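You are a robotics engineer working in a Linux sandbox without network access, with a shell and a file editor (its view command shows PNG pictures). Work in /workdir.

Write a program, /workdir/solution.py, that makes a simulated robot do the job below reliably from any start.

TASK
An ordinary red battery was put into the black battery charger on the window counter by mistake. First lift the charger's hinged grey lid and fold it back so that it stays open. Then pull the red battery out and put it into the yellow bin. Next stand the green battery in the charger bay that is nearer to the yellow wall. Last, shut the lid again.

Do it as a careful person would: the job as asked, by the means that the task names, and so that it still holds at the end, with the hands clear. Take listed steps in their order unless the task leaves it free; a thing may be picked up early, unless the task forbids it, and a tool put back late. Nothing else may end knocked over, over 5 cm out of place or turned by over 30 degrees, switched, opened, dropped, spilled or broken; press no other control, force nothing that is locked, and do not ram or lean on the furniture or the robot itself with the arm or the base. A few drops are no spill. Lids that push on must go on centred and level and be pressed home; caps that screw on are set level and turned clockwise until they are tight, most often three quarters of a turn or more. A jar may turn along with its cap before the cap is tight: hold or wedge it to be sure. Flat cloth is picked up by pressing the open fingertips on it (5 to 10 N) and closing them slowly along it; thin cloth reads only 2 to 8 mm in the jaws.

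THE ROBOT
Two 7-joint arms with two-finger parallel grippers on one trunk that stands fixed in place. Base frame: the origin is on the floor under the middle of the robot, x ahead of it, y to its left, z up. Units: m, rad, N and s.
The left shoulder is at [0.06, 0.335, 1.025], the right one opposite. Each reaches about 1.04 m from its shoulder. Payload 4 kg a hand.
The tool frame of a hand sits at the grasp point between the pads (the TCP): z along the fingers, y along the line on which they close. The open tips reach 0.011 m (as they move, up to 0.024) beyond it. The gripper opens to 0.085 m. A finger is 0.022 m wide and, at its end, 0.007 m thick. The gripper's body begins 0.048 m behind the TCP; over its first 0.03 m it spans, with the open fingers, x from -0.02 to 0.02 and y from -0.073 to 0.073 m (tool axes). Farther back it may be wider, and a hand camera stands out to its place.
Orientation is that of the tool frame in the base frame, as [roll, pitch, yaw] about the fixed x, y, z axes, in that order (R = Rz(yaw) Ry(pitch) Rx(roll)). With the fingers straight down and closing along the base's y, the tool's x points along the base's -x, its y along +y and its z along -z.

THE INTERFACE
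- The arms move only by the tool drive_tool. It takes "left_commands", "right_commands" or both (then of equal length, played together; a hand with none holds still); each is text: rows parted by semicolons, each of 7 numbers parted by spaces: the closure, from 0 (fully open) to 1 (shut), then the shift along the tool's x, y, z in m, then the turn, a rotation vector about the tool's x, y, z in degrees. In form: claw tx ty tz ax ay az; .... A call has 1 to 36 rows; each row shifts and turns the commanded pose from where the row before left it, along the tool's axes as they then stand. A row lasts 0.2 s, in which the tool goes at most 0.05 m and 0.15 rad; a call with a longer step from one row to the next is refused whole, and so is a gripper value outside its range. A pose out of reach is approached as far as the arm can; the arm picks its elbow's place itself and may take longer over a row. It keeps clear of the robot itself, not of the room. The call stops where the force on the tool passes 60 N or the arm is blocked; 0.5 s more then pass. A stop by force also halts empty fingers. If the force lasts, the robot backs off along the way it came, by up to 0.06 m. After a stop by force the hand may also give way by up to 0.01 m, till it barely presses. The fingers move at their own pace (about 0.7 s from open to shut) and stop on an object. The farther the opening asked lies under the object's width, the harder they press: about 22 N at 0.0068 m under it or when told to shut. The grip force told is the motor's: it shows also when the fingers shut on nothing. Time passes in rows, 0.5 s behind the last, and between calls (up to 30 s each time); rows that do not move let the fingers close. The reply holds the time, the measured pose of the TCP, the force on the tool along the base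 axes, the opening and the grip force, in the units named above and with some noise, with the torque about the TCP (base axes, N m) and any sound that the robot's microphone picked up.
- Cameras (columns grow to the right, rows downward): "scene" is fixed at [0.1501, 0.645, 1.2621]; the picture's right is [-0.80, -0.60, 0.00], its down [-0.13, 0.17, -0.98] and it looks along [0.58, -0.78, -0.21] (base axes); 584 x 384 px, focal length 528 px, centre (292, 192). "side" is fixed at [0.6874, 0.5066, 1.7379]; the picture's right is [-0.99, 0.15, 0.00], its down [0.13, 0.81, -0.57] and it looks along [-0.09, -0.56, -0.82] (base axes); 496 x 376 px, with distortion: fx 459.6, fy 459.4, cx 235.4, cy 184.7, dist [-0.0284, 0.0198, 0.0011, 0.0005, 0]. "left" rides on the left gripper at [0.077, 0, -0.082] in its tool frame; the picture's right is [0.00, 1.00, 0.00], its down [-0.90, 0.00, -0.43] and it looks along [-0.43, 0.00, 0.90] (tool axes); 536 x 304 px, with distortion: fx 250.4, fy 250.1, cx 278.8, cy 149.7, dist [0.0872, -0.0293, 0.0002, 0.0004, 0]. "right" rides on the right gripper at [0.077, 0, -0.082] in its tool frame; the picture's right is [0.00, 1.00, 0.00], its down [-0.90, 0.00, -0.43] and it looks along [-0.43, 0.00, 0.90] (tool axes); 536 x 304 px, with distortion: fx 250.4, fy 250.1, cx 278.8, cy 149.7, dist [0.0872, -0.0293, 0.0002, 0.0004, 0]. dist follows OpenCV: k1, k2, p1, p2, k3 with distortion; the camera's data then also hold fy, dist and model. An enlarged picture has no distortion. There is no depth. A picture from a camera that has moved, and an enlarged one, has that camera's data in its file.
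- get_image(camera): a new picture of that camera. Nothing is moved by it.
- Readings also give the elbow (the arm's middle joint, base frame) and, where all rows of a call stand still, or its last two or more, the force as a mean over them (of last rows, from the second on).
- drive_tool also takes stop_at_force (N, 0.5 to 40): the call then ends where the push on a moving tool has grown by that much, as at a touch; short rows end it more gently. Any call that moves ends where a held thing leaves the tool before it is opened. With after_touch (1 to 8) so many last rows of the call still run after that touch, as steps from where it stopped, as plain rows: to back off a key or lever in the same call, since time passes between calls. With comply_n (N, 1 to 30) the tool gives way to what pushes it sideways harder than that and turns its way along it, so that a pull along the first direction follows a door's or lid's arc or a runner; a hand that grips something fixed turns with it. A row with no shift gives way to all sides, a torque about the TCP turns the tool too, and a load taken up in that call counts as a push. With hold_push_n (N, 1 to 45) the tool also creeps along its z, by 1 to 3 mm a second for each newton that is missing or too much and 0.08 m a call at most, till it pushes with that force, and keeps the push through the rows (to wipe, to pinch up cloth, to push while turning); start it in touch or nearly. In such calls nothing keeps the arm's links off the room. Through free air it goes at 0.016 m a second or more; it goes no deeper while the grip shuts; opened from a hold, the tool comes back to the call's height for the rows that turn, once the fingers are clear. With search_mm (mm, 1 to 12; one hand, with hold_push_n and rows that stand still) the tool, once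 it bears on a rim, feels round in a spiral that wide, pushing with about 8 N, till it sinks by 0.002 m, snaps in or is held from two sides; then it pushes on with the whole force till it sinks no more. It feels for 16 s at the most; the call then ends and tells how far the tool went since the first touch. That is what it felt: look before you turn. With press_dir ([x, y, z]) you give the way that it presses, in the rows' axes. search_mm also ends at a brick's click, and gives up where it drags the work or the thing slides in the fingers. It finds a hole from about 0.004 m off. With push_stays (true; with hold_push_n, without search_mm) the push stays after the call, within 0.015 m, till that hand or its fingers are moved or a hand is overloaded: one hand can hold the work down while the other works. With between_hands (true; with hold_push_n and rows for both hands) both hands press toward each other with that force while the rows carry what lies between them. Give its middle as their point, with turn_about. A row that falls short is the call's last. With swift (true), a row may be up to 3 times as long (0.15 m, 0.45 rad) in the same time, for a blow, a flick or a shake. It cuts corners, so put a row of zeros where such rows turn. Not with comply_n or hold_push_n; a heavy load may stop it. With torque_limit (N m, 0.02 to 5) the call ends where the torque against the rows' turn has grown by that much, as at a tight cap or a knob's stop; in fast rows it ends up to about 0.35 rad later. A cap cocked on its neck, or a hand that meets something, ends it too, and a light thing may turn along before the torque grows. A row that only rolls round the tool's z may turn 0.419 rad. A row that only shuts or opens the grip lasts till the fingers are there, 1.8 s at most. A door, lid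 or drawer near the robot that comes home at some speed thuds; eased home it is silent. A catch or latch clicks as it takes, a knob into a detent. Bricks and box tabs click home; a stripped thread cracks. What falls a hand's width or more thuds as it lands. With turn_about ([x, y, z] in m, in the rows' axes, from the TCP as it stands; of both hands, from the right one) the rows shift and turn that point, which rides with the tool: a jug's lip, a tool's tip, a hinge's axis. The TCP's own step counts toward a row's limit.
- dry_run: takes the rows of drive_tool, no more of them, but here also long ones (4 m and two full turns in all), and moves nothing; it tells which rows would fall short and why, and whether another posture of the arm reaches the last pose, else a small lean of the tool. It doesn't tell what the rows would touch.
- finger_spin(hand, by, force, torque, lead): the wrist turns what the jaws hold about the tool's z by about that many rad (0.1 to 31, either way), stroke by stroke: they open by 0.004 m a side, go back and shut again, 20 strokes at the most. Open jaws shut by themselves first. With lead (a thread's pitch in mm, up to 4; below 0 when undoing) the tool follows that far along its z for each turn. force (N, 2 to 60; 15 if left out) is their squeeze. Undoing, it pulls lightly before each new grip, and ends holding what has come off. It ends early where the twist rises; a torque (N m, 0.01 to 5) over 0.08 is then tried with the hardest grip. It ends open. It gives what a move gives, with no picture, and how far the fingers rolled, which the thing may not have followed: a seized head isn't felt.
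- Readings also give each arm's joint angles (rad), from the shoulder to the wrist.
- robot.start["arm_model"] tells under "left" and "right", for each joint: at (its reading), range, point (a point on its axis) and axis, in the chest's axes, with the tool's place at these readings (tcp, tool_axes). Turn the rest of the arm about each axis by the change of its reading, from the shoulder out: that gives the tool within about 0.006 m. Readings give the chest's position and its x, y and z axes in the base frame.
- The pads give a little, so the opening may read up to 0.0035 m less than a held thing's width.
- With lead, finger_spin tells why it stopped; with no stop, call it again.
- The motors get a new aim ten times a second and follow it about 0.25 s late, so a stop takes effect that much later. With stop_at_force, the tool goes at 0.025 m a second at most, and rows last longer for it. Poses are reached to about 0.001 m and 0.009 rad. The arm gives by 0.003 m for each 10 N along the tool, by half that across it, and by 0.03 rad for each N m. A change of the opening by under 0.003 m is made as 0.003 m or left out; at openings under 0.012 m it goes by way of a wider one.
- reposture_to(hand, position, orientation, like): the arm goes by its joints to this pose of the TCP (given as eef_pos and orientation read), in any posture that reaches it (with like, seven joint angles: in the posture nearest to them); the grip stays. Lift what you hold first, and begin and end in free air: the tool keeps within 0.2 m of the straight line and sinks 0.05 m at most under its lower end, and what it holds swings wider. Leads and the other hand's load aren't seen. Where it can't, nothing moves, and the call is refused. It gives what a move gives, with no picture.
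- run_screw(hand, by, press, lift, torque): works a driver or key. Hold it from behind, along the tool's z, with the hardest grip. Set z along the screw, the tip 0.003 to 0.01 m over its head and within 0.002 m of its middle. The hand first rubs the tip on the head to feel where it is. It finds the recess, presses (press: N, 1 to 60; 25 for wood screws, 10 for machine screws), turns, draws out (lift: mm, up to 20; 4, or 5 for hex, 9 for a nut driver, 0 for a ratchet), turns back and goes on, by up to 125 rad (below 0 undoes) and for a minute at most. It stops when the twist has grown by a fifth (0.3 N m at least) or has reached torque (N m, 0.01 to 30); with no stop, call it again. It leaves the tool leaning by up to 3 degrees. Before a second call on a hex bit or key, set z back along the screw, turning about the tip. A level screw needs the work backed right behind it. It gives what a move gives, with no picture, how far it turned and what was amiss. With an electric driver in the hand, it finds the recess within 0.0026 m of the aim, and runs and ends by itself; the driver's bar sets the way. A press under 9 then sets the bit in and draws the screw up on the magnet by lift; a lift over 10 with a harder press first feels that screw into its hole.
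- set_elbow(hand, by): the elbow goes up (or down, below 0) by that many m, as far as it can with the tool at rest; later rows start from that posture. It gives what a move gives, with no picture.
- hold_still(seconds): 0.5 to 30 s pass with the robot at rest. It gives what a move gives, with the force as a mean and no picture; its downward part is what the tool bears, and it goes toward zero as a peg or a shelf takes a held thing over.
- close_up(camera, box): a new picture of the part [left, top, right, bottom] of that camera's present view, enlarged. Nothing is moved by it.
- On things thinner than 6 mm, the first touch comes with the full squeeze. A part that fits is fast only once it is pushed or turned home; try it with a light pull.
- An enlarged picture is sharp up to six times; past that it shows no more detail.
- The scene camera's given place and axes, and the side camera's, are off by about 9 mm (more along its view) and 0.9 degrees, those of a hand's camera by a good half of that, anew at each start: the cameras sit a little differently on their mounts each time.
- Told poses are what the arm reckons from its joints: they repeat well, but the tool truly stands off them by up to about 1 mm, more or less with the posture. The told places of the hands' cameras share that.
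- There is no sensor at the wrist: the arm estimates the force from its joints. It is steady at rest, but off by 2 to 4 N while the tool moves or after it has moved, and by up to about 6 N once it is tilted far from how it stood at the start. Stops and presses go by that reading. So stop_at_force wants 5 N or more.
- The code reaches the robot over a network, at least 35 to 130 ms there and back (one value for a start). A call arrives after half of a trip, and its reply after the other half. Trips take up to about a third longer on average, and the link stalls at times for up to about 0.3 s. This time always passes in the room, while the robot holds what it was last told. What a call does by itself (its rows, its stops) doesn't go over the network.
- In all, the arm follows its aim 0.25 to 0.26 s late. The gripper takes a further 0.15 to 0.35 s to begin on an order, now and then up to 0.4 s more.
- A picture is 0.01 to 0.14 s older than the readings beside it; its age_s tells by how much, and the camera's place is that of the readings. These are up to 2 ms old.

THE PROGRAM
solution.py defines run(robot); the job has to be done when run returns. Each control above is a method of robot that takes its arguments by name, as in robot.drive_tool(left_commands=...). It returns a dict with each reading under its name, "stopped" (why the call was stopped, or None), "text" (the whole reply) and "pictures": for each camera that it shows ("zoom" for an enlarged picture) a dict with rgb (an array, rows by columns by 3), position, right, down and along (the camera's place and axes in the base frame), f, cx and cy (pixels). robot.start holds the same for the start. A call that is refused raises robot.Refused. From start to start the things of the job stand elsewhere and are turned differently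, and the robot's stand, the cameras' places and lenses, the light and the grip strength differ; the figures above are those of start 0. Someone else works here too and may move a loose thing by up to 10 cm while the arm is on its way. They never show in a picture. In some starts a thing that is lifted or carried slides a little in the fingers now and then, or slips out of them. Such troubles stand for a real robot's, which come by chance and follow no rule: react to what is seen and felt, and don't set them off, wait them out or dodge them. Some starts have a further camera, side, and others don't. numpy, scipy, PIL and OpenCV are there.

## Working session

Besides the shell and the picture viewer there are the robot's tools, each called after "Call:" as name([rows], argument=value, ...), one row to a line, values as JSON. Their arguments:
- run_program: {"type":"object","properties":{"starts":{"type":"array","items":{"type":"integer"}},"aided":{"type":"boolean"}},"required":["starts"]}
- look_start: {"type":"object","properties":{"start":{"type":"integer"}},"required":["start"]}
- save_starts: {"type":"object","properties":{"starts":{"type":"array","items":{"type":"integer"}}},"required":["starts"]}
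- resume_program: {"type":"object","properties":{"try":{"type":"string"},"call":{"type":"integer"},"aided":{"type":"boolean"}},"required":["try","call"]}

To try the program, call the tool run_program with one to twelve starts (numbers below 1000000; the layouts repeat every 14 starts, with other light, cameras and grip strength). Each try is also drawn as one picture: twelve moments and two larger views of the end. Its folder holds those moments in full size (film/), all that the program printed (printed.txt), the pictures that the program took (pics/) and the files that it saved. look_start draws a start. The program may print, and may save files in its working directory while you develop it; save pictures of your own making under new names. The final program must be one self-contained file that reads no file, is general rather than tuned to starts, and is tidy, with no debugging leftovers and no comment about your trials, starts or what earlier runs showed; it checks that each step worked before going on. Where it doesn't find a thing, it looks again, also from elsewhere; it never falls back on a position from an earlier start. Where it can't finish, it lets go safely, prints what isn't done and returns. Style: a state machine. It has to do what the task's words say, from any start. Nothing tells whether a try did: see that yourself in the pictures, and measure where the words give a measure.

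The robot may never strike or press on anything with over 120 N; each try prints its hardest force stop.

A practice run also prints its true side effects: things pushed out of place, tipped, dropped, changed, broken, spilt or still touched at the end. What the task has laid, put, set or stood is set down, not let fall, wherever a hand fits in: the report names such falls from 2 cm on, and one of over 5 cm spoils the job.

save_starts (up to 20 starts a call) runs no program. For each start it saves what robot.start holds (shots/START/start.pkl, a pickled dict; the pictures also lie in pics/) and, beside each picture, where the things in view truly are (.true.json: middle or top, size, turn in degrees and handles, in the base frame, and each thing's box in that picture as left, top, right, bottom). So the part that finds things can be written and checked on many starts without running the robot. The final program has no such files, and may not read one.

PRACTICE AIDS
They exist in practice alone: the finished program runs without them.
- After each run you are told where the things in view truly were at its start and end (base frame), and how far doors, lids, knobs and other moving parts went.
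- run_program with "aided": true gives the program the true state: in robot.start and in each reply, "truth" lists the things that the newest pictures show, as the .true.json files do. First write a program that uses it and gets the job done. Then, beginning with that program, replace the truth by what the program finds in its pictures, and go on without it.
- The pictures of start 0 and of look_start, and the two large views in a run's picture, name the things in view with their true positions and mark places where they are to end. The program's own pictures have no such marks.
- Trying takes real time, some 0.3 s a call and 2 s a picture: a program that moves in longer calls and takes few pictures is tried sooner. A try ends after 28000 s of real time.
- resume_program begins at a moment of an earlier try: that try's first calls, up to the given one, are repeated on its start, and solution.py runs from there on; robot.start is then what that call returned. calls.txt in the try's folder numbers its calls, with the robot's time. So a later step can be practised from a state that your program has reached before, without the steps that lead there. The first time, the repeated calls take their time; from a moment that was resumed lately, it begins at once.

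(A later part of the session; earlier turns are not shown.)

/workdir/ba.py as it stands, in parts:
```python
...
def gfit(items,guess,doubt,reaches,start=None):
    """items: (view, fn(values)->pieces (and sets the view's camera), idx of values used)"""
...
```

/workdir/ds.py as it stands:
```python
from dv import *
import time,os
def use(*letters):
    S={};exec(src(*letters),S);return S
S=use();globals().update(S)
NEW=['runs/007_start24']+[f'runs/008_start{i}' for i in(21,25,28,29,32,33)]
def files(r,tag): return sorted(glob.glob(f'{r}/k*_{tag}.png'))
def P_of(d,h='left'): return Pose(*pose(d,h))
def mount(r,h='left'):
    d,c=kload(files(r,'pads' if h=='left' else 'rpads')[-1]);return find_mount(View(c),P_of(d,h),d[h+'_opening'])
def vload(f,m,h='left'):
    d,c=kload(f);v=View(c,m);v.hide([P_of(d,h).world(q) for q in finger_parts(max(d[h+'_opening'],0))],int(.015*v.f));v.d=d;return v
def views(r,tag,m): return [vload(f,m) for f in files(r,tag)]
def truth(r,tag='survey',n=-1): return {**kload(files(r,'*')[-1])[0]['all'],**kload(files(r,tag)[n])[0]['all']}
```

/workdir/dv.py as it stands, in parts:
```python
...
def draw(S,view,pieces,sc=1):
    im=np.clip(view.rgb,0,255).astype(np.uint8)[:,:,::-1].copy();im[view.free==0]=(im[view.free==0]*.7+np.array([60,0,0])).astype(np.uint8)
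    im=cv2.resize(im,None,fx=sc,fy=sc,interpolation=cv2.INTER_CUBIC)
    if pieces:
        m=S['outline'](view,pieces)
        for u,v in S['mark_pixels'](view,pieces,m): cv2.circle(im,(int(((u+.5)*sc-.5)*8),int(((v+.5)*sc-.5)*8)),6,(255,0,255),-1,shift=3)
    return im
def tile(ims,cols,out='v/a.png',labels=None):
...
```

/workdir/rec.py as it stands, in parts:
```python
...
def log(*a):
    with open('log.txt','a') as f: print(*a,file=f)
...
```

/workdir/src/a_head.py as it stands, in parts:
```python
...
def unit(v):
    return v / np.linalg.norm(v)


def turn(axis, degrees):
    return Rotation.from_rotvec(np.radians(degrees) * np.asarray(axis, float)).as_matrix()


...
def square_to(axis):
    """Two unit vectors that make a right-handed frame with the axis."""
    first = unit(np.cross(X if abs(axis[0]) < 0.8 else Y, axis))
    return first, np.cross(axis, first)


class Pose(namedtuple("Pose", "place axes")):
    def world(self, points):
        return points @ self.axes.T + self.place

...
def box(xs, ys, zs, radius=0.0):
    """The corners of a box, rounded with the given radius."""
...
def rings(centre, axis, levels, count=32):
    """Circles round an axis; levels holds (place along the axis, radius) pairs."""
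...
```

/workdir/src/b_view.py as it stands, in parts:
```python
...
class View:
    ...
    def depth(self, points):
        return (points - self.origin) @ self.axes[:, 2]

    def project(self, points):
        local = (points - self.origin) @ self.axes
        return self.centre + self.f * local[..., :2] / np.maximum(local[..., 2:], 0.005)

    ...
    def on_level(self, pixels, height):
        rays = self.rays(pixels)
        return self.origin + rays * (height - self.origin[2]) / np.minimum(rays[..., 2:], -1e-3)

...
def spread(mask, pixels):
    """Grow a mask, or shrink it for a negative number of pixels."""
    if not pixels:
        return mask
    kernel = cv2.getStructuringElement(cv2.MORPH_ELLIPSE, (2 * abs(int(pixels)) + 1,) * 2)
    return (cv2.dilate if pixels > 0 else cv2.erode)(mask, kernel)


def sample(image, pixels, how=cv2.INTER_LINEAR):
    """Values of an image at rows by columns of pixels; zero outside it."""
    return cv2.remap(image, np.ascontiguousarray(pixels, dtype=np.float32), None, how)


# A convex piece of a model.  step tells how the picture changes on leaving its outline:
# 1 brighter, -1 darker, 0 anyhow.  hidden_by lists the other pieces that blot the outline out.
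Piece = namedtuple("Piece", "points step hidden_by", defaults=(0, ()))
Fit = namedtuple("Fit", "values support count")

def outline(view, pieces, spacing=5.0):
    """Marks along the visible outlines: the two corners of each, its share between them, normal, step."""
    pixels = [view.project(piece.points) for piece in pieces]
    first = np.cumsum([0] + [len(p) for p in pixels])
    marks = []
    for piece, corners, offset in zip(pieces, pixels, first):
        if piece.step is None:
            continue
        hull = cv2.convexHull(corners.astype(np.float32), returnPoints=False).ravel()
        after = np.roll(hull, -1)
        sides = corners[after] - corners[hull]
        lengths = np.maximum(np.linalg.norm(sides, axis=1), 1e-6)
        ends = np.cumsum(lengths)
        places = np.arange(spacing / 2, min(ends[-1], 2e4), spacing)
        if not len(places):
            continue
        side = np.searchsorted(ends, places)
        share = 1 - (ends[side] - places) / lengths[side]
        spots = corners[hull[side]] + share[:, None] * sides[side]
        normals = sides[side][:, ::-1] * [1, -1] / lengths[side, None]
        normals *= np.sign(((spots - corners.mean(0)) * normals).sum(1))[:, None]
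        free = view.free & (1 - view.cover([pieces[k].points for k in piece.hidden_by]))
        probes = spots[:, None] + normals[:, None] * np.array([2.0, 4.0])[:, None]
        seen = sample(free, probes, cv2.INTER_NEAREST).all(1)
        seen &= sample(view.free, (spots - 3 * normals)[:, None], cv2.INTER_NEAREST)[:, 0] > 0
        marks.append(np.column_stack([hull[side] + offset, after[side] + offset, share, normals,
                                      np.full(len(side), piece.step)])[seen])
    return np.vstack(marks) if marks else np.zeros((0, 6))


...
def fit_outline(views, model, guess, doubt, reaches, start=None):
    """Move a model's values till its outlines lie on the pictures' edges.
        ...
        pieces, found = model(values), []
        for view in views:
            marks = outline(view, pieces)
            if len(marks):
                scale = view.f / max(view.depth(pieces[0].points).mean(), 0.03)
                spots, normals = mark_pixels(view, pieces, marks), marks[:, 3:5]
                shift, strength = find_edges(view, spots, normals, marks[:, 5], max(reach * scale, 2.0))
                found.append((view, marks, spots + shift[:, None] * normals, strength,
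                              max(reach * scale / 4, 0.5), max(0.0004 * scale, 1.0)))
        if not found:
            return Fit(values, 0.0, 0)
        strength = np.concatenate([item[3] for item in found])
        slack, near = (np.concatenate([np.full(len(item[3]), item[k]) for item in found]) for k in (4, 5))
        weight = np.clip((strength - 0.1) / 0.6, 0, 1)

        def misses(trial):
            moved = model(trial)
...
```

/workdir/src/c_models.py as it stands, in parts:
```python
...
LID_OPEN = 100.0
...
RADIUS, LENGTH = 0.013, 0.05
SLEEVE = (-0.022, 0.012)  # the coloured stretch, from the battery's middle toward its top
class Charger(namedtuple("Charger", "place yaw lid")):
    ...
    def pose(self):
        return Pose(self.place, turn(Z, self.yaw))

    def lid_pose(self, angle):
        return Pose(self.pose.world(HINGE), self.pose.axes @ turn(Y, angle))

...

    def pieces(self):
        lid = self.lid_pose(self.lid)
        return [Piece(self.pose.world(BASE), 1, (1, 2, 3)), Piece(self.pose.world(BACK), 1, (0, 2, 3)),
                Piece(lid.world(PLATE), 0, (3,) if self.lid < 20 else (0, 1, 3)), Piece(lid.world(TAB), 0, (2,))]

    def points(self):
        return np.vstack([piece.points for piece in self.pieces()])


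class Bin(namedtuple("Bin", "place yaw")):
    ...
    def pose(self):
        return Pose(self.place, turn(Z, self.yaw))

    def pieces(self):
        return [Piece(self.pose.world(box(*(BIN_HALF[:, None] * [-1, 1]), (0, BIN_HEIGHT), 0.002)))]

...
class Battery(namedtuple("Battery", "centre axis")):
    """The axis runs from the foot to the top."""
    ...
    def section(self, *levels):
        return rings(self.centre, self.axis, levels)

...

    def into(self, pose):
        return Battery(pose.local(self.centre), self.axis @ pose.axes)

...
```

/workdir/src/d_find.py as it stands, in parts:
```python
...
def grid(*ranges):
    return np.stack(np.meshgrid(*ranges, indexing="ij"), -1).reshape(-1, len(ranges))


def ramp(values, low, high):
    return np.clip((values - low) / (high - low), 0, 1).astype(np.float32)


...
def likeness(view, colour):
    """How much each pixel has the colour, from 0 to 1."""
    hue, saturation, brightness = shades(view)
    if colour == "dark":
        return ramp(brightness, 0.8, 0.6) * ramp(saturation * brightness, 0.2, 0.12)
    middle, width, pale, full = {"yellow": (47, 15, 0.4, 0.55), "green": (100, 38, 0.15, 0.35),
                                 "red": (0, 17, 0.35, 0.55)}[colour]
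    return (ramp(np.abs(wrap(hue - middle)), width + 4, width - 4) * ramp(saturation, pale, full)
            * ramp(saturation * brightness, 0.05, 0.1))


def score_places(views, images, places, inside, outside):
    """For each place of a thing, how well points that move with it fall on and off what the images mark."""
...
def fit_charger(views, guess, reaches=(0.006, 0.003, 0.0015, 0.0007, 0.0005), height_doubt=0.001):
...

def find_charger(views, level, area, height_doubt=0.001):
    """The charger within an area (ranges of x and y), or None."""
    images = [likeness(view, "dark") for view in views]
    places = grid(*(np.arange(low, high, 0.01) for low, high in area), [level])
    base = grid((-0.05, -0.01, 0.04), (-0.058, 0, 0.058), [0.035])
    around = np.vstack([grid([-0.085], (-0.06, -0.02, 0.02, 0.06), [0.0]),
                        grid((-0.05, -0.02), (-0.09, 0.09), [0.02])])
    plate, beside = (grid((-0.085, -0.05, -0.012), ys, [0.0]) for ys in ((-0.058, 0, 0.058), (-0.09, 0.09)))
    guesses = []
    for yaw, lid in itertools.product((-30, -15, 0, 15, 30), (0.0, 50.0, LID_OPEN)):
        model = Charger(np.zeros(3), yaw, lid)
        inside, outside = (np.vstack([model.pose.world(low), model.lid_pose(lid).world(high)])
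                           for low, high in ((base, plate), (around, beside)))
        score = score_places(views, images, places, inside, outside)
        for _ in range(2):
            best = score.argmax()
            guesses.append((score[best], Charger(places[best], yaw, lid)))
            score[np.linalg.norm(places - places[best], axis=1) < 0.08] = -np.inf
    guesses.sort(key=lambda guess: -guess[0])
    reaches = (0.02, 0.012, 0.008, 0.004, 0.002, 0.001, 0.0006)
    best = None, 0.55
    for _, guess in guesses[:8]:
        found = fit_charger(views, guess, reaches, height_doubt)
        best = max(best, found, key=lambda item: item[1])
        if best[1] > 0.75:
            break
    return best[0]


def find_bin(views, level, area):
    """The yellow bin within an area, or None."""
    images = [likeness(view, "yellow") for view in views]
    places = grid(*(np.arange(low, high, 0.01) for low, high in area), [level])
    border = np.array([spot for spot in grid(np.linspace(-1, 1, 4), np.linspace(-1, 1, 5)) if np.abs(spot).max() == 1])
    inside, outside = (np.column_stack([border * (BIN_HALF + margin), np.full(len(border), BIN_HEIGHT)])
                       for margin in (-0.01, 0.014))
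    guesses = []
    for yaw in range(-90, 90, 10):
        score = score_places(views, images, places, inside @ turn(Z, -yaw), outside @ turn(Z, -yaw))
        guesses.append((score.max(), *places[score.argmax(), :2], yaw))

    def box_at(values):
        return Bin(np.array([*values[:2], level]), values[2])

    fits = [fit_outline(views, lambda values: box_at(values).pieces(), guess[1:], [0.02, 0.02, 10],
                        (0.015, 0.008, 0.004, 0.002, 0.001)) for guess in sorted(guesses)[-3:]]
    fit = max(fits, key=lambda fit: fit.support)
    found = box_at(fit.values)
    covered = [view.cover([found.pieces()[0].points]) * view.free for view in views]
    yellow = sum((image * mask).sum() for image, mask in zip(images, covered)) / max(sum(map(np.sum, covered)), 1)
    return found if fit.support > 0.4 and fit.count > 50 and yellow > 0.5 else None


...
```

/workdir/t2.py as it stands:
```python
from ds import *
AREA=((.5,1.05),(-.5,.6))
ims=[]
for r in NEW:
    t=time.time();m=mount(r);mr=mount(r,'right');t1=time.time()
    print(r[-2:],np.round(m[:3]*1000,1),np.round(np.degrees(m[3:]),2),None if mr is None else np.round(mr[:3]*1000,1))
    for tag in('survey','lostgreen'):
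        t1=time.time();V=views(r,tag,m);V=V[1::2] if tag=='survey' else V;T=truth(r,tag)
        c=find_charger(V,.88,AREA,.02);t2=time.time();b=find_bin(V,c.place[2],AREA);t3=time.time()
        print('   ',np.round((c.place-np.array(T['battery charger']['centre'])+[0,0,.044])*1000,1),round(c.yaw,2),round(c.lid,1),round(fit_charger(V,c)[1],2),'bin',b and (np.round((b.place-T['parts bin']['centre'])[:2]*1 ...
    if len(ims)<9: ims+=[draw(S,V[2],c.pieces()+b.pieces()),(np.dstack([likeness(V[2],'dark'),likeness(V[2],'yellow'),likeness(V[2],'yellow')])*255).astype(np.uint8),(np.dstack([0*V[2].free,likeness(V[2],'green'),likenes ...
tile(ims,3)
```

View /workdir/v/a.png

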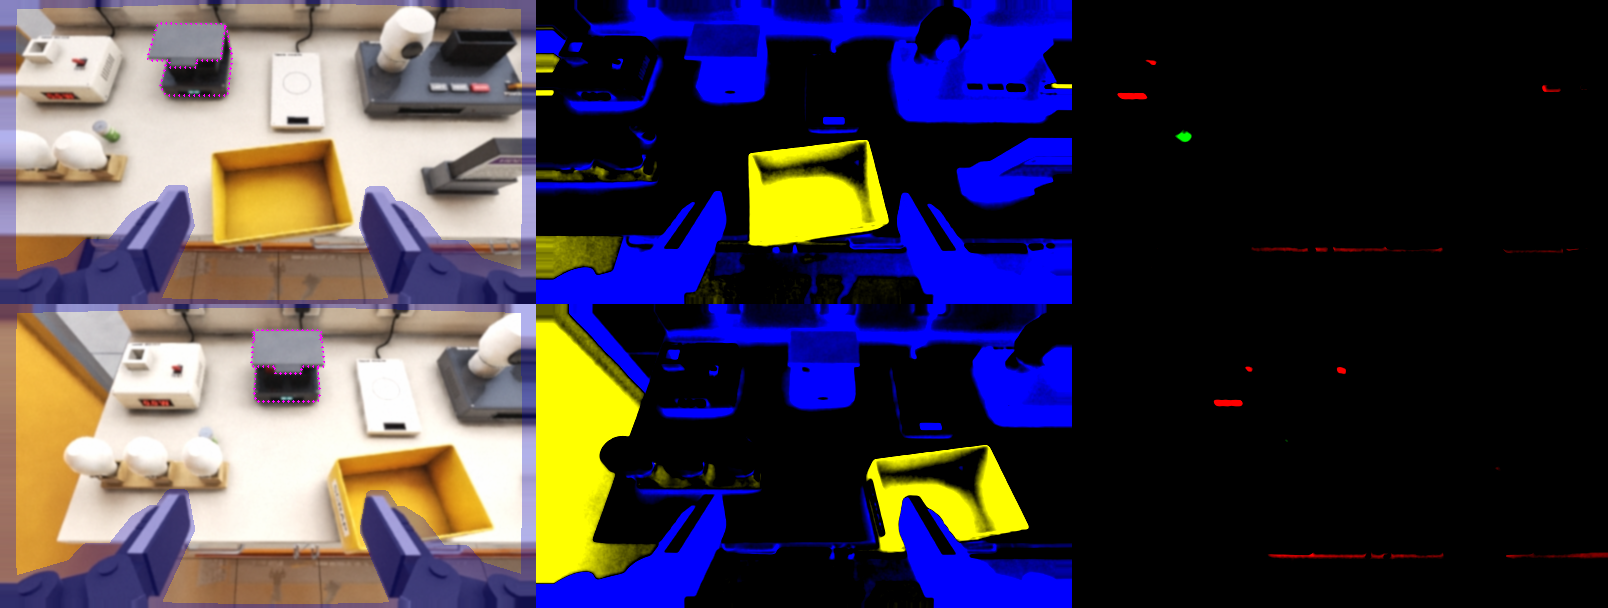

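```bash
cd /workdir && sed -i 's/max(0.0004 \* scale, 1.0)/max(0.0005 * scale, 1.5)/' src/b_view.py && sed -i 's/"yellow": (47, 15, 0.4, 0.55)/"yellow": (44, 19, 0.45, 0.6)/' src/d_find.py && python t2.py
```

```text
24 [ 0.7  2.8 -5.7] [ 0.16 -0.   -0.12] [-1.9  5.4  7. ]
    [-13.8   0.3  -4.2] 1.42 44.4 0.63 bin (array([-0.8,  0.4]), np.float64(0.1)) 1 1.2 0.7
    [-0.1  0.8 -4.7] -0.5 99.1 0.86 bin (array([-1.1,  0.8]), np.float64(0.2)) 1 1.4 0.9
21 [3.1 3.5 4.2] [0.15 0.09 0.24] [-1.1 -0.5 10.7]
    [ 2.8  0.4 -1.5] 0.59 0.4 0.81 bin (array([ 1.8, -1. ]), np.float64(0.4)) 1 0.8 0.8
    [-11.3  -0.5  -2.9] -0.25 51.5 0.57 bin (array([ 2.1, -2.3]), np.float64(0.6)) 1 1.3 0.9
25 [-0.3  1.9 -2.3] [ 0.1  -0.09 -0.21] [-2.1  1.5  6.1]
    [ 1.4  1.2 -1.3] -0.69 0.6 0.75 bin (array([-0.1,  0.3]), np.float64(-0.3)) 1 1.1 0.7Traceback (most recent call last):
  File "/workdir/t2.py", line 9, in <module>
    c=find_charger(V,.88,AREA,.02);t2=time.time();b=find_bin(V,c.place[2],AREA);t3=time.time()
                                                               ^^^^^^^
AttributeError: 'NoneType' object has no attribute 'place'
```

```bash
cd /workdir && python - <<'E'
s=open('src/d_find.py').read()
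a=s.index("    guesses = []\n    for yaw, lid");b=s.index("def find_bin")
s=s[:a]+'''    yaws, guesses = (-30, -15, 0, 15, 30), []
    for lid in (0.0, LID_OPEN, 33.0, 66.0):
        scores = []
        for yaw in yaws:
            model = Charger(np.zeros(3), yaw, lid)
            inside, outside = (np.vstack([model.pose.world(low), model.lid_pose(lid).world(high)])
                               for low, high in ((base, plate), (around, beside)))
            scores.append(score_places(views, images, places, inside, outside))
        scores = np.array(scores)
        for _ in range(2):
            turned, best = np.unravel_index(scores.argmax(), scores.shape)
            guesses.append(Charger(places[best], yaws[turned], lid))
            scores[:, np.linalg.norm(places - places[best], axis=1) < 0.08] = -np.inf
    reaches = (0.02, 0.012, 0.008, 0.004, 0.002, 0.001, 0.0006)
    fits = [fit_charger(views, guess, reaches, height_doubt) for guess in guesses]
    DEBUG and DEBUG(guesses,fits)
    found, support = max(fits, key=lambda fit: fit[1])
    return found if support > 0.6 else None


'''+s[b:]
open('src/d_find.py','w').write(s)
E
cat > t3.py <<'E'
from ds import *
def dbg(g,f): print(' | '.join(f"{a.place[0]:.2f},{a.place[1]:.2f},{a.yaw},{a.lid:.0f}>{b.place[0]:.3f},{b.place[1]:.3f},{b.place[2]:.3f},{b.lid:.0f}:{s:.2f}" for a,(b,s) in zip(g[::2],f[::2])),'2nd',round(max(x[1] for x in f[1::2]),2))
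S['DEBUG']=dbg
for r in NEW[:4]:
    m=mount(r)
    for tag in('survey','lostgreen'):
        V=views(r,tag,m);V=V[1::2] if tag=='survey' else V;print(truth(r,tag)['battery charger']['centre'],end=' ')
        find_charger(V,.88,((.5,1.05),(-.5,.6)),.02)
E
python t3.py
```

```text
[0.898, 0.07, 0.924] 0.85,0.07,0,0>0.850,0.070,0.879,-5:0.32 | 0.88,0.08,0,100>0.885,0.070,0.875,101:0.55 | 0.88,0.07,-30,33>0.878,0.066,0.875,37:0.25 | 0.87,0.08,-30,66>0.875,0.079,0.877,58:0.22 2nd 0.26
[0.898, 0.07, 0.924] 0.86,0.07,0,0>0.884,0.071,0.874,-4:0.59 | 0.90,0.07,0,100>0.898,0.071,0.875,99:0.85 | 0.88,0.07,30,33>0.877,0.067,0.880,33:0.32 | 0.90,0.07,0,66>0.898,0.071,0.875,75:0.81 2nd 0.44
[0.848, 0.17, 0.924] 0.84,0.17,0,0>0.851,0.170,0.879,0:0.82 | 0.82,0.17,30,100>0.819,0.171,0.881,99:0.29 | 0.81,0.17,0,33>0.809,0.171,0.877,29:0.35 | 0.81,0.18,-30,66>0.818,0.175,0.879,59:0.24 2nd 0.29
[0.848, 0.17, 0.924] 0.84,0.17,-15,0>0.841,0.172,0.871,2:0.56 | 0.82,0.17,0,100>0.838,0.170,0.877,113:0.67 | 0.82,0.17,0,33>0.837,0.170,0.875,32:0.62 | 0.83,0.18,30,66>0.836,0.180,0.878,59:0.25 2nd 0.28
[0.848, 0.12, 0.924] 0.84,0.12,0,0>0.849,0.121,0.879,1:0.75 | 0.82,0.13,-30,100>0.820,0.124,0.876,101:0.26 | 0.81,0.13,0,33>0.812,0.122,0.878,34:0.33 | 0.82,0.14,-30,66>0.825,0.139,0.880,63:0.25 2nd 0.3
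[0.848, 0.12, 0.924] 0.84,0.13,-15,0>0.848,0.128,0.871,-3:0.40 | 0.82,0.13,-30,100>0.822,0.126,0.875,99:0.23 | 0.84,0.13,30,33>0.840,0.130,0.875,38:0.32 | 0.82,0.13,-30,66>0.827,0.127,0.869,63:0.23 2nd 0.28
[0.898, 0.12, 0.924] 0.89,0.12,0,0>0.890,0.117,0.875,10:0.53 | 0.87,0.13,-15,100>0.886,0.117,0.880,100:0.55 | 0.88,0.13,-30,33>0.884,0.133,0.878,30:0.24 | 0.87,0.12,0,66>0.884,0.115,0.884,66:0.54 2nd 0.32
[0.898, 0.12, 0.924] 0.89,0.12,0,0>0.888,0.116,0.876,-0:0.55 | 0.88,0.12,15,100>0.886,0.116,0.882,99:0.70 | 0.88,0.12,-30,33>0.884,0.118,0.885,33:0.24 | 0.89,0.12,0,66>0.886,0.116,0.882,68:0.68 2nd 0.25
```

```bash
cd /workdir && python - <<'E'
s=open('src/d_find.py').read()
a=s.index("def find_charger");b=s.index("def find_bin")
s=s[:a]+'''def peaks(places, score, count, apart):
    """The best places that lie apart from each other."""
    score, found = score.copy(), []
    while len(found) < count and np.isfinite(score.max()):
        found.append(places[score.argmax()])
        score[np.linalg.norm(places - found[-1], axis=1) < apart] = -np.inf
    return found


def slide_outline(views, pieces, shifts, gap):
    """For each shift of the pieces, how clearly the brightness steps across their outlines."""
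    score, count = np.zeros(len(shifts)), 20
    for view in views:
        marks = outline(view, pieces, 8.0)
        if len(marks):
            corners, share = np.vstack([piece.points for piece in pieces]), marks[:, 2:3]
            points = corners[marks[:, 0].astype(int)] * (1 - share) + corners[marks[:, 1].astype(int)] * share
            pixels = view.project(shifts[:, None] + points)
            across = marks[:, 3:5] * max(gap * view.f / view.depth(points).mean(), 2.0)
            light = np.log(view.rgb.mean(2) + 20) * view.free
            outer, inner = (sample(light, pixels + sign * across, cv2.INTER_NEAREST) for sign in (1, -1))
            step = np.clip((outer - inner) / 0.5, -1, 1) * (outer * inner > 0)
            score += np.where(marks[:, 5] == 0, np.abs(step), step * marks[:, 5]).sum(1)
            count += len(marks)
    return score / count


def track_charger(views, places, yaws, lids, span, height_doubt=0.001):
    """The charger near one of some places, turns and lid angles, or None."""
    shifts, guesses = grid(*(np.arange(-half, half + 1e-6, 0.004) for half in span), [0.0]), []
    for place, yaw, lid in itertools.product(places, yaws, lids):
        score = slide_outline(views, Charger(place, yaw, lid).pieces(), shifts, 0.003)
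        guesses.append((score.max(), Charger(place + shifts[score.argmax()], yaw, lid)))
    guesses.sort(key=lambda guess: -guess[0])
    fits = [fit_charger(views, guess, (0.01, 0.006, 0.004, 0.002, 0.001, 0.0006), height_doubt)
            for _, guess in guesses[:3]]
    DEBUG and DEBUG(guesses,fits)
    found, support = max(fits, key=lambda fit: fit[1])
    return found if support > 0.6 else None


def find_charger(views, level, area, height_doubt=0.001):
    """The charger within an area (ranges of x and y), or None."""
    places = grid(*(np.arange(low, high, 0.01) for low, high in area), [level])
    base = grid((-0.05, -0.01, 0.04), (-0.055, 0, 0.055), [0.035])
    around = np.vstack([grid([-0.085], (-0.06, -0.02, 0.02, 0.06), [0.0]), grid((-0.05, -0.02), (-0.095, 0.095), [0.02])])
    score = score_places(views, [likeness(view, "dark") for view in views], places, base, around)
    for place in peaks(places, score, 4, 0.1):
        found = track_charger(views, [place], range(-30, 31, 10), np.linspace(0, LID_OPEN, 5), (0.06, 0.024), height_doubt)
        if found:
            return found
    return None


'''+s[b:]
s=s.replace('return ramp(brightness, 0.8, 0.6) *','return ramp(brightness, 0.7, 0.45) *')
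open('src/d_find.py','w').write(s)
E
cat > t3.py <<'E'
from ds import *
def dbg(g,f): print(' | '.join(f"{q:.2f} {a.place[0]:.3f},{a.place[1]:.3f},{a.yaw},{a.lid:.0f}>{b.place[0]:.3f},{b.place[1]:.3f},{b.place[2]:.3f},{b.lid:.0f}:{s:.2f}" for (q,a),(b,s) in zip(g[:2],f)))
S['DEBUG']=dbg
for r in NEW:
    m=mount(r)
    for tag in('survey','lostgreen'):
        V=views(r,tag,m);V=V[1::2] if tag=='survey' else V;print(truth(r,tag)['battery charger']['centre'][:2],end=' ')
        t=time.time();find_charger(V,.88,((.5,1.05),(-.5,.6)),.02)
print(time.time()-t)
E
python t3.py
```

```text
[0.898, 0.07] 0.65 0.892,0.070,0,0>0.899,0.070,0.877,1:0.77 | 0.53 0.884,0.070,0,75>0.885,0.070,0.875,75:0.55
[0.898, 0.07] 0.77 0.890,0.070,0,100>0.898,0.071,0.875,100:0.86 | 0.74 0.890,0.070,0,75>0.898,0.071,0.875,83:0.83
[0.848, 0.17] 0.61 0.848,0.170,0,0>0.851,0.170,0.878,0:0.81 | 0.53 0.844,0.170,0,50>0.849,0.170,0.877,48:0.65
[0.848, 0.17] 0.69 0.844,0.170,0,100>0.850,0.170,0.878,99:0.83 | 0.68 0.844,0.170,0,75>0.850,0.170,0.878,86:0.80
[0.848, 0.12] 0.58 0.848,0.120,0,0>0.849,0.121,0.879,1:0.75 | 0.48 0.848,0.120,0,50>0.848,0.121,0.878,48:0.54
[0.848, 0.12] 0.69 0.842,0.124,0,100>0.838,0.122,0.877,108:0.67 | 0.66 0.842,0.124,0,75>0.838,0.123,0.876,88:0.57
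[0.898, 0.12] 0.63 0.898,0.116,0,0>0.900,0.118,0.879,1:0.70 | 0.51 0.890,0.116,0,75>0.888,0.117,0.879,73:0.58
[0.898, 0.12] 0.78 0.894,0.116,0,100>0.886,0.116,0.882,99:0.69 | 0.77 0.894,0.116,0,50>0.886,0.116,0.882,55:0.69
[0.848, 0.17] 0.61 0.846,0.170,0,0>0.849,0.170,0.879,1:0.75 | 0.60 0.842,0.170,0,50>0.835,0.170,0.878,53:0.58
[0.848, 0.17] 0.72 0.844,0.170,0,100>0.848,0.170,0.879,99:0.77 | 0.68 0.844,0.170,0,75>0.848,0.170,0.879,88:0.74
[0.848, 0.12] 0.60 0.848,0.120,0,0>0.850,0.120,0.879,1:0.79 | 0.51 0.844,0.120,0,50>0.848,0.120,0.879,48:0.58
[0.848, 0.12] 0.74 0.844,0.120,0,100>0.848,0.120,0.879,99:0.87 | 0.69 0.844,0.120,0,75>0.849,0.120,0.879,94:0.86
[0.848, 0.17] 0.67 0.846,0.170,0,0>0.850,0.171,0.880,-0:0.79 | 0.55 0.842,0.170,0,75>0.837,0.171,0.879,76:0.58
[0.848, 0.17] 0.78 0.844,0.170,0,100>0.848,0.171,0.879,99:0.84 | 0.72 0.844,0.170,0,75>0.849,0.171,0.879,87:0.81
1.1316132545471191
```

```bash
cd /workdir && python - <<'E'
s=open('src/d_find.py').read()
s=s.replace("    DEBUG and DEBUG(guesses,fits)\n","").replace("(outer - inner) / 0.5, -1, 1)","outer - inner, -1, 1)")
s+='''

def colour_spots(views, colour, level, area, count):
    """Places over the counter at which several pictures agree on the colour, the likeliest first."""
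    places = grid(*(np.arange(low, high, 0.006) for low, high in area), level + np.arange(0.015, 0.125, 0.012))
    score = np.zeros(len(places))
    for view in views:
        image = cv2.GaussianBlur(likeness(view, colour) * view.free, (0, 0), 0.005 * view.f / 0.45)
        score += np.concatenate([sample(image, view.project(part)[:, None])[:, 0]
                                 for part in np.array_split(places, len(places) // 30000 + 1)])
    score *= 1 - 1.5 * (places[:, 2] - level)
    return peaks(places, np.where(score > 0.35, score, -np.inf), count, 0.05)


def sleeve_score(views, images, battery, shifts):
    """For each shift, the share of the sleeve's visible area that has the colour, less a toll on that area."""
    normals = rings(np.zeros(3), battery.axis, [(0, 1)] * 4, 12)
    points = rings(battery.centre, battery.axis, [(along, RADIUS) for along in np.linspace(*SLEEVE, 9)[1::2]], 12)
    score = np.zeros(len(shifts))
    for view, image in zip(views, images):
        facing = normals @ unit(view.origin - battery.centre)
        seen = facing > 0.15
        if seen.any():
            score += sample(image, view.project(shifts[:, None] + points[seen])) @ facing[seen] / 15
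    return score / len(views)


def fit_battery(views, guess, reaches=(0.003, 0.002, 0.001, 0.0005), doubt=(0.005, 0.005, 0.005, 5, 5)):
    """The battery near a guess; the doubts are those of its centre and of its lean to either side."""
    u, v = square_to(guess.axis)

    def battery(values):
        return Battery(values[:3], turn(u, values[3]) @ turn(v, values[4]) @ guess.axis)

    fit = fit_outline(views, lambda values: battery(values).pieces(), [*guess.centre, 0, 0], doubt, reaches)
    return battery(fit.values), fit.support * (fit.count > 15)


def guess_battery(views, colour, spot):
    """The pose that best explains the colour round a spot, but for which end is which, and how well it does."""
    images = [(likeness(view, colour) - 0.3) * view.free for view in views]
    axes = [Z] + [turn(Z, heading) @ turn(Y, -slope) @ X for slope, headings in
                  ((0, range(0, 180, 15)), (25, range(0, 360, 30)), (55, range(0, 360, 45))) for heading in headings]
    middle, best = np.mean(SLEEVE), (-np.inf, None)
    for axis in axes:
        battery = Battery(spot - middle * axis, axis)
        for step, count in ((0.006, 3), (0.002, 2)):
            shifts = grid(*[step * np.arange(-count, count + 1)] * 3)
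            score = sleeve_score(views, images, battery, shifts)
            battery = Battery(battery.centre + shifts[score.argmax()], axis)
        leaning = 0.1 < axis[2] < 0.9
        best = max(best, (score.max() * (0.9 if leaning else 1), battery), key=lambda item: item[0])
    return best[1], best[0]


def find_battery(views, colour, spot):
    """The battery near a spot, from close pictures; None if what is there isn't one."""
    guess, score = guess_battery(views, colour, spot)
    flipped = Battery(guess.centre + 2 * np.mean(SLEEVE) * guess.axis, -guess.axis)
    fits = [fit_battery(views, battery, (0.004, 0.003, 0.002, 0.001, 0.0006)) for battery in (guess, flipped)]
    DEBUG and DEBUG(guess,score,fits)
    battery, support = max(fits, key=lambda fit: fit[1])
    return battery if support > 0.35 else None
'''
open('src/d_find.py','w').write(s)
s=open('src/c_models.py').read()
s=s.replace('''    def into(self''','''    def pieces(self):
        """The outlines of the whole, of the sleeve and of the end, as seen from above and from below."""
        top, foot = [(0.0228, RADIUS), (0.0238, 0.012)], [(-0.025, 0.012), (-0.024, RADIUS)]
        low, high = ([(along, RADIUS)] for along in SLEEVE)
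        return ([Piece(self.section(*levels), facing=self.axis) for levels in (top + low, top + high, top[1:])]
                + [Piece(self.section(*levels), facing=-self.axis) for levels in (foot + top, foot + high, foot + low)])

    def into(self''')
open('src/c_models.py','w').write(s)
s=open('src/b_view.py').read()
s=s.replace('''lists the other pieces that blot the outline out.
Piece = namedtuple("Piece", "points step hidden_by", defaults=(0, ()))''','''lists the other pieces that blot the outline out.
# With facing, the outline shows only from that side.
Piece = namedtuple("Piece", "points step hidden_by facing", defaults=(0, (), None))''')
s=s.replace("        if piece.step is None:\n","        if piece.facing is not None and piece.facing @ (view.origin - piece.points.mean(0)) < 0:\n")
open('src/b_view.py','w').write(s)
E
cat > t4.py <<'E'
from ds import *
G='rechargeable battery';AREA=((.5,1.05),(-.5,.6))
def dbg(g,s,f): print(f"{s:.2f} {g.axis.round(2)} sup {f[0][1]:.2f} {f[1][1]:.2f}",end=' ')
S['DEBUG']=dbg;ims=[]
for r in NEW:
    m=mount(r)
    for far,near,name,col in(('survey','standing',G,'green'),('lostred','lyingred','battery','red'),('lostgreen','lyinggreen',G,'green')):
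        V=views(r,far,m);V=V[1::2] if far=='survey' else V;c=np.array(truth(r,far)[name]['centre'])
        t=time.time();sp=colour_spots(V,col,.88,AREA,6);d=[int(np.linalg.norm(p-c)*1000) for p in sp];sc=[round(float(guess_battery(V,col,p)[1]),2) for p in sp]
        print(r[-2:],col[0],d,sc,end=' ')
        W=views(r,near,m)[1::2];c=np.array(truth(r,near)[name]['centre'])
        b=find_battery(W,col,sp[np.argmin(d)]) if sp else None
        print(b and (((b.centre-c)*1000).round(1),b.axis.round(2)))
        if b and len(ims)<18:
            v=W[0];u=v.project(b.centre).astype(int);im=draw(S,v,b.pieces());im=cv2.copyMakeBorder(im,130,130,130,130,0);ims.append(im[u[1]:u[1]+260,u[0]:u[0]+260])
print(time.time()-t);tile(ims,6)
E
python t4.py
```

```text
24 g [10, 47, 113, 51, 104] [0.01, -0.0, -0.02, -0.02, -0.05] 0.08 [-0.57  0.    0.82] sup 0.11 0.14 None
24 r [3, 252, 221, 190, 237, 50] [0.22, 0.26, 0.24, 0.1, -0.02, 0.18] 0.38 [-0.97  0.26  0.  ] sup 0.52 0.83 (array([ 0.1, -0. , -3.3]), array([ 0.99, -0.12, -0.07]))
24 g [13, 50, 79, 99, 139, 153] [0.22, 0.1, 0.01, -0.0, -0.04, -0.04] 0.32 [0. 0. 1.] sup 0.79 0.52 (array([ 0.1,  0.4, -2.1]), array([-0.02,  0.  ,  1.  ]))
21 g [13, 49, 100, 150, 118, 77] [0.18, 0.08, -0.01, -0.03, -0.04, -0.03] 0.31 [0. 0. 1.] sup 0.84 0.52 (array([ 0.4,  0.5, -0. ]), array([-0.03,  0.01,  1.  ]))
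21 r [10, 287, 259, 256, 54, 224] [0.53, 0.17, 0.13, 0.01, 0.29, 0.05] 0.58 [0.71 0.71 0.  ] sup 0.56 0.73 (array([ 1.7,  0.4, -1. ]), array([-0.68, -0.73,  0.07]))
21 g [5, 57, 91, 104, 132, 144] [0.64, 0.36, 0.09, 0.06, -0.02, 0.0] 0.63 [0.5  0.87 0.  ] sup 0.65 0.47 (array([ 2.2,  0.2, -2.3]), array([ 0.41,  0.91, -0.06]))
25 g [12, 53, 107, 100, 144] [0.22, 0.1, -0.02, -0.02, -0.05] 0.36 [0. 0. 1.] sup 0.70 0.54 (array([ 1.2, -0.3, -0.9]), array([-0.03,  0.01,  1.  ]))
25 r [261, 10, 236, 197, 57, 43] [0.17, 0.12, 0.14, 0.01, 0.09, 0.06] 0.13 [0.5  0.87 0.  ] sup 0.26 0.27 None
25 g [12, 59, 57, 108, 123, 139] [0.24, 0.06, 0.08, -0.01, -0.02, -0.06] 0.35 [0. 0. 1.] sup 0.71 0.49 (array([ 1.4, -0.8, -0.9]), array([-0.03,  0.02,  1.  ]))
28 g [13, 50, 106, 89, 145, 122] [0.26, 0.11, 0.0, 0.01, -0.03, -0.05] 0.29 [0. 0. 1.] sup 0.80 0.55 (array([ 0.1, -1.7,  1.5]), array([-0.03,  0.02,  1.  ]))
28 r [17, 280, 262, 269, 330, 42] [0.4, 0.21, 0.17, 0.02, 0.21, 0.29] 0.48 [-0.97  0.26  0.  ] sup 0.75 0.54 (array([ 0.3, -1.2,  2.3]), array([-0.99,  0.16,  0.05]))
28 g [19, 55, 95, 106, 131, 152] [0.55, 0.31, 0.05, 0.05, -0.02, -0.02] 0.51 [-0.71  0.71  0.  ] sup 0.79 0.57 (array([ 1.2, -2.3,  1.4]), array([-0.8,  0.6,  0. ]))
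29 g [14, 52, 123] [0.03, -0.04, -0.07] 0.22 [0. 0. 1.] sup 0.69 0.43 (array([0.5, 0.4, 0.7]), array([-0.04, -0.01,  1.  ]))
29 r [18, 432, 408, 365, 42, 394] [0.13, 0.17, 0.17, 0.01, 0.09, 0.05] 0.36 [-0.97  0.26  0.  ] sup 0.70 0.51 (array([ 0.4, -0.3, -0.4]), array([-0.97,  0.23,  0.04]))
29 g [11, 53, 84, 101, 131, 125] [0.51, 0.26, 0.06, 0.03, -0.01, -0.05] 0.47 [0.97 0.26 0.  ] sup 0.49 0.72 (array([0.2, 0.1, 0.4]), array([-0.97, -0.24,  0.07]))
32 g [11, 64, 118, 49, 114, 114] [0.1, -0.03, -0.06, 0.02, -0.05, -0.05] 0.37 [0. 0. 1.] sup 0.76 0.49 (array([ 0.2, -0.4,  0.6]), array([-0.03,  0.01,  1.  ]))
32 r [16, 248, 246, 297, 240, 59] [0.21, 0.18, 0.02, 0.17, 0.14, 0.1] 0.40 [-0.87  0.5   0.  ] sup 0.77 0.59 (array([ 0.9, -0.1, -0.2]), array([-0.8 ,  0.6 ,  0.04]))
32 g [7, 56, 106, 83, 156, 141] [0.43, 0.19, 0.02, 0.03, -0.03, -0.03] 0.39 [1. 0. 0.] sup 0.75 0.49 (array([ 0.4, -0.8, -2.1]), array([ 1.  , -0.01, -0.07]))
33 g [14, 51, 107, 540, 502] [0.04, 0.01, -0.02, 0.0, 0.0] 0.30 [0. 0. 1.] sup 0.79 0.41 (array([ 0.6,  0. , -0.1]), array([-0.04,  0.01,  1.  ]))
33 r [16, 276, 276, 325, 264, 583] [0.17, 0.13, 0.03, 0.13, 0.09, 0.09] 0.44 [-0.97  0.26  0.  ] sup 0.83 0.56 (array([ 1.4, -0.4, -0.5]), array([-0.97,  0.24,  0.05]))
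33 g [6, 54, 108, 91, 125, 666] [0.62, 0.33, 0.01, 0.05, 0.01, 0.0] 0.46 [0.26 0.97 0.  ] sup 0.56 0.44 (array([ 0.3, -0.8,  0.6]), array([0.19, 0.98, 0.03]))
1.8099875450134277
```

View /workdir/v/a.png

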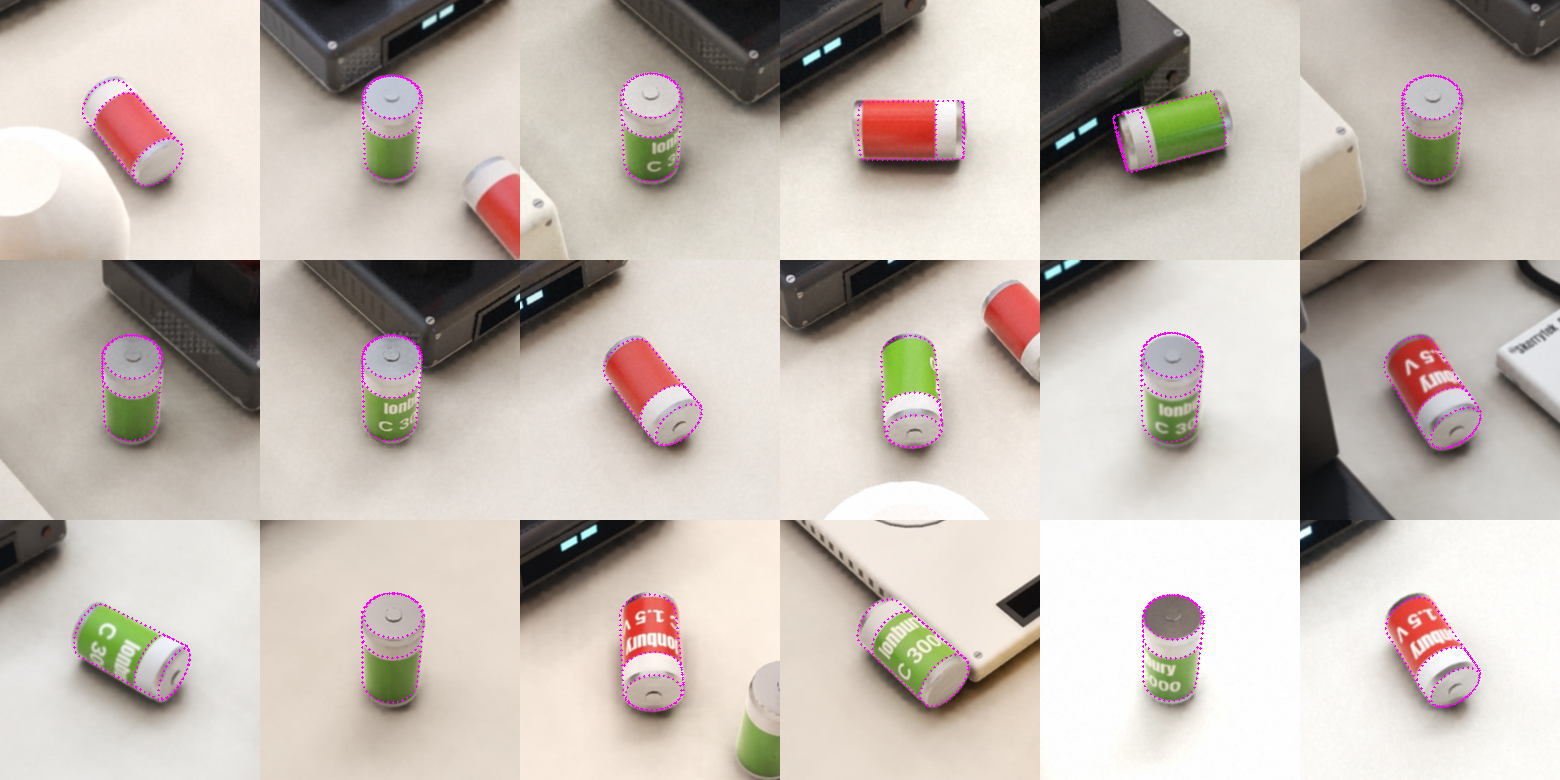

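```bash
cd /workdir && cat > t5.py <<'E'
from ds import *
import ba
S['DEBUG']=None;G='rechargeable battery'
names='top rtop top2 foot rfoot foot2 low high R'.split();guess=[.0238,.012,.0228,-.025,.012,-.024,-.022,.012,.013];doubt=[.001]*9;items=[]
def pieces(b,x):
    top,foot=[(x[2],x[8]),(x[0],x[1])],[(x[3],x[4]),(x[5],x[8])];low,high=[(x[6],x[8])],[(x[7],x[8])]
    return [Piece(b.section(*l),facing=b.axis) for l in(top+low,top+high,top[1:])]+[Piece(b.section(*l),facing=-b.axis) for l in(foot+top,foot+high,foot+low)]
for r in NEW:
    m=mount(r)
    for near,name,col in(('standing',G,'green'),('lyingred','battery','red'),('lyinggreen',G,'green')):
        W=views(r,near,m)[1::2];c=np.array(truth(r,near)[name]['centre']);b=find_battery(W,col,c)
        if b is None: continue
        for v in W:
            i=len(guess);guess+=[0,0,0,0];doubt+=[.0012]*3+[2]
            ax=Z if b.axis[2]>.9 else unit(b.axis*[1,1,0])
            def fn(x,i=i,ax=ax,c=c): return pieces(Battery(c+x[i:i+3],turn(Z,x[i+3])@ax),x)
            items.append((v,fn,list(range(9))+list(range(i,i+4))))
x,sd,res=ba.gfit(items,guess,doubt,[.003,.002,.001,.0007,.0005,.0005,.0005])
print(dict(zip(names,(x[:9]*1000).round(2).tolist())),np.round(np.percentile(res,[50,90]),2))
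# bin
items=[];guess=[.07,.1,.07,.1,.09,.003];doubt=[.003]*6
for r in NEW:
    m=mount(r);T=truth(r)['parts bin']
    for v in views(r,'survey',m):
        i=len(guess);guess+=[0,0,0];doubt+=[.001,.001,.5]
        def fn(x,i=i,T=T):
            P=Pose(np.array([*(T['centre'][:2]+x[i:i+2]),.88]),turn(Z,T['yaw']+x[i+2]))
            return [Piece(P.world(np.vstack([box((-x[0],x[0]),(-x[1],x[1]),(x[4]-.006,x[4]),x[5]),box((-x[2],x[2]),(-x[3],x[3]),(0,.006),x[5])])))]
        items.append((v,fn,list(range(6))+[i,i+1,i+2]))
x,sd,res=ba.gfit(items,guess,doubt,[.004,.003,.002,.001]);print((x[:6]*1000).round(1),np.round(np.percentile(res,[50,90]),2))
E
python t5.py
cat > src/e_map.py <<'E'


# ---------------------------------------------------------------- what stands in the way

def edge_cloud(views, level):
    """Points on the outlines of all things, by matching each picture against its nearest neighbours."""
    heights = level + np.arange(-0.03, 0.23, 0.005)
    greys = [np.sqrt(view.rgb.mean(2)) for view in views]
    slopes = [np.dstack([cv2.Sobel(grey, cv2.CV_32F, *order, scale=1 / 8) for order in ((1, 0), (0, 1))])
              for grey in greys]
    clouds = []
    for view, slope, grey in zip(views, slopes, greys):
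        pixels = np.argwhere((np.linalg.norm(slope, axis=2) > EDGE) & (spread(view.free, -4) > 0))[::2, ::-1]
        spots = view.on_level(pixels, level)
        pixels = pixels[(spots[:, 0] > 0.4) & (spots[:, 0] < 1.3) & (np.abs(spots[:, 1]) < 0.9)]
        patch = pixels[:, None] + grid((-3, -1.5, 0, 1.5, 3), (-3, -1.5, 0, 1.5, 3))
        rays = view.rays(patch).astype(np.float32)
        own = sample(grey, patch)
        own -= own.mean(1, keepdims=True)
        others = sorted(range(len(views)), key=lambda k: np.linalg.norm(views[k].origin - view.origin))[1:5]
        match = np.zeros((len(heights), len(others), len(pixels)), np.float32)
        for h, height in enumerate(heights):
            points = view.origin + rays * ((height - view.origin[2]) / rays[..., 2:])
            for n, k in enumerate(others):
                there = views[k].project(points)
                theirs = sample(greys[k], there)
                theirs -= theirs.mean(1, keepdims=True)
                alike = 2 * (own * theirs).sum(1) / ((own ** 2).sum(1) + (theirs ** 2).sum(1) + 0.1)
                match[h, n] = np.where(sample(views[k].free, there[:, ::6], cv2.INTER_NEAREST).all(1), alike, 0)
        match = np.sort(match, 1)[:, 1:].mean(1)
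        best = match.argmax(0)
        rival = np.where(np.abs(heights[:, None] - heights[best]) > 0.03, match, 0).max(0)
        sure = (match.max(0) > SURE) & (match.max(0) > rival + MARGIN) & (best > 0) & (best < len(heights) - 1)
        clouds.append(view.on_level(pixels[sure], heights[best[sure], None]))
    return clouds
E
cat > t6.py <<'E'
from ds import *
S.update(EDGE=.05,SURE=.75,MARGIN=.1)
def hm(P,lo=.88):
    H=np.zeros((140,240));ij=np.floor((P[:,:2]-[.4,-.55])/.005).astype(int);ok=(ij>=0).all(1)&(ij<H.shape).all(1)
    np.maximum.at(H,tuple(ij[ok].T),P[ok,2]-lo+.02);im=cv2.applyColorMap(np.clip(H/.2*255,0,255).astype(np.uint8),cv2.COLORMAP_TURBO);im[H==0]=0
    return cv2.resize(im[::-1,::-1],None,fx=2.2,fy=2.2,interpolation=cv2.INTER_NEAREST)
ims=[]
for r in NEW[1:4]+NEW[6:]:
    m=mount(r);V=views(r,'survey',m);t=time.time();C=edge_cloud(V,.88);print(time.time()-t,[len(c) for c in C])
    from scipy.spatial import cKDTree
    tr=[cKDTree(c) for c in C];P=np.vstack(C);n=sum(np.isfinite(t.query(P,distance_upper_bound=.006)[0]) for t in tr)
    ims+=[draw(S,V[7],None),hm(P),hm(P[n>=3])]
tile(ims,3)
E
python t6.py
```

```text
{'top': 22.88, 'rtop': 12.4, 'top2': 20.84, 'foot': -24.81, 'rfoot': 12.62, 'foot2': -22.95, 'low': -21.17, 'high': 10.43, 'R': 13.26} [0.25 0.44]
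[68.7 98.5 68.4 99.3 90.1  0.8] [0.29 0.86]Traceback (most recent call last):
  File "/workdir/t6.py", line 9, in <module>
    m=mount(r);V=views(r,'survey',m);t=time.time();C=edge_cloud(V,.88);print(time.time()-t,[len(c) for c in C])
                                                     ~~~~~~~~~~^^^^^^^
  File "<string>", line 616, in edge_cloud
  File "<string>", line 146, in sample
cv2.error: OpenCV(4.12.0) /io/opencv/modules/imgproc/src/imgwarp.cpp:1713: error: (-215:Assertion failed) dst.cols < SHRT_MAX && dst.rows < SHRT_MAX && src.cols < SHRT_MAX && src.rows < SHRT_MAX in function 'remap'
```

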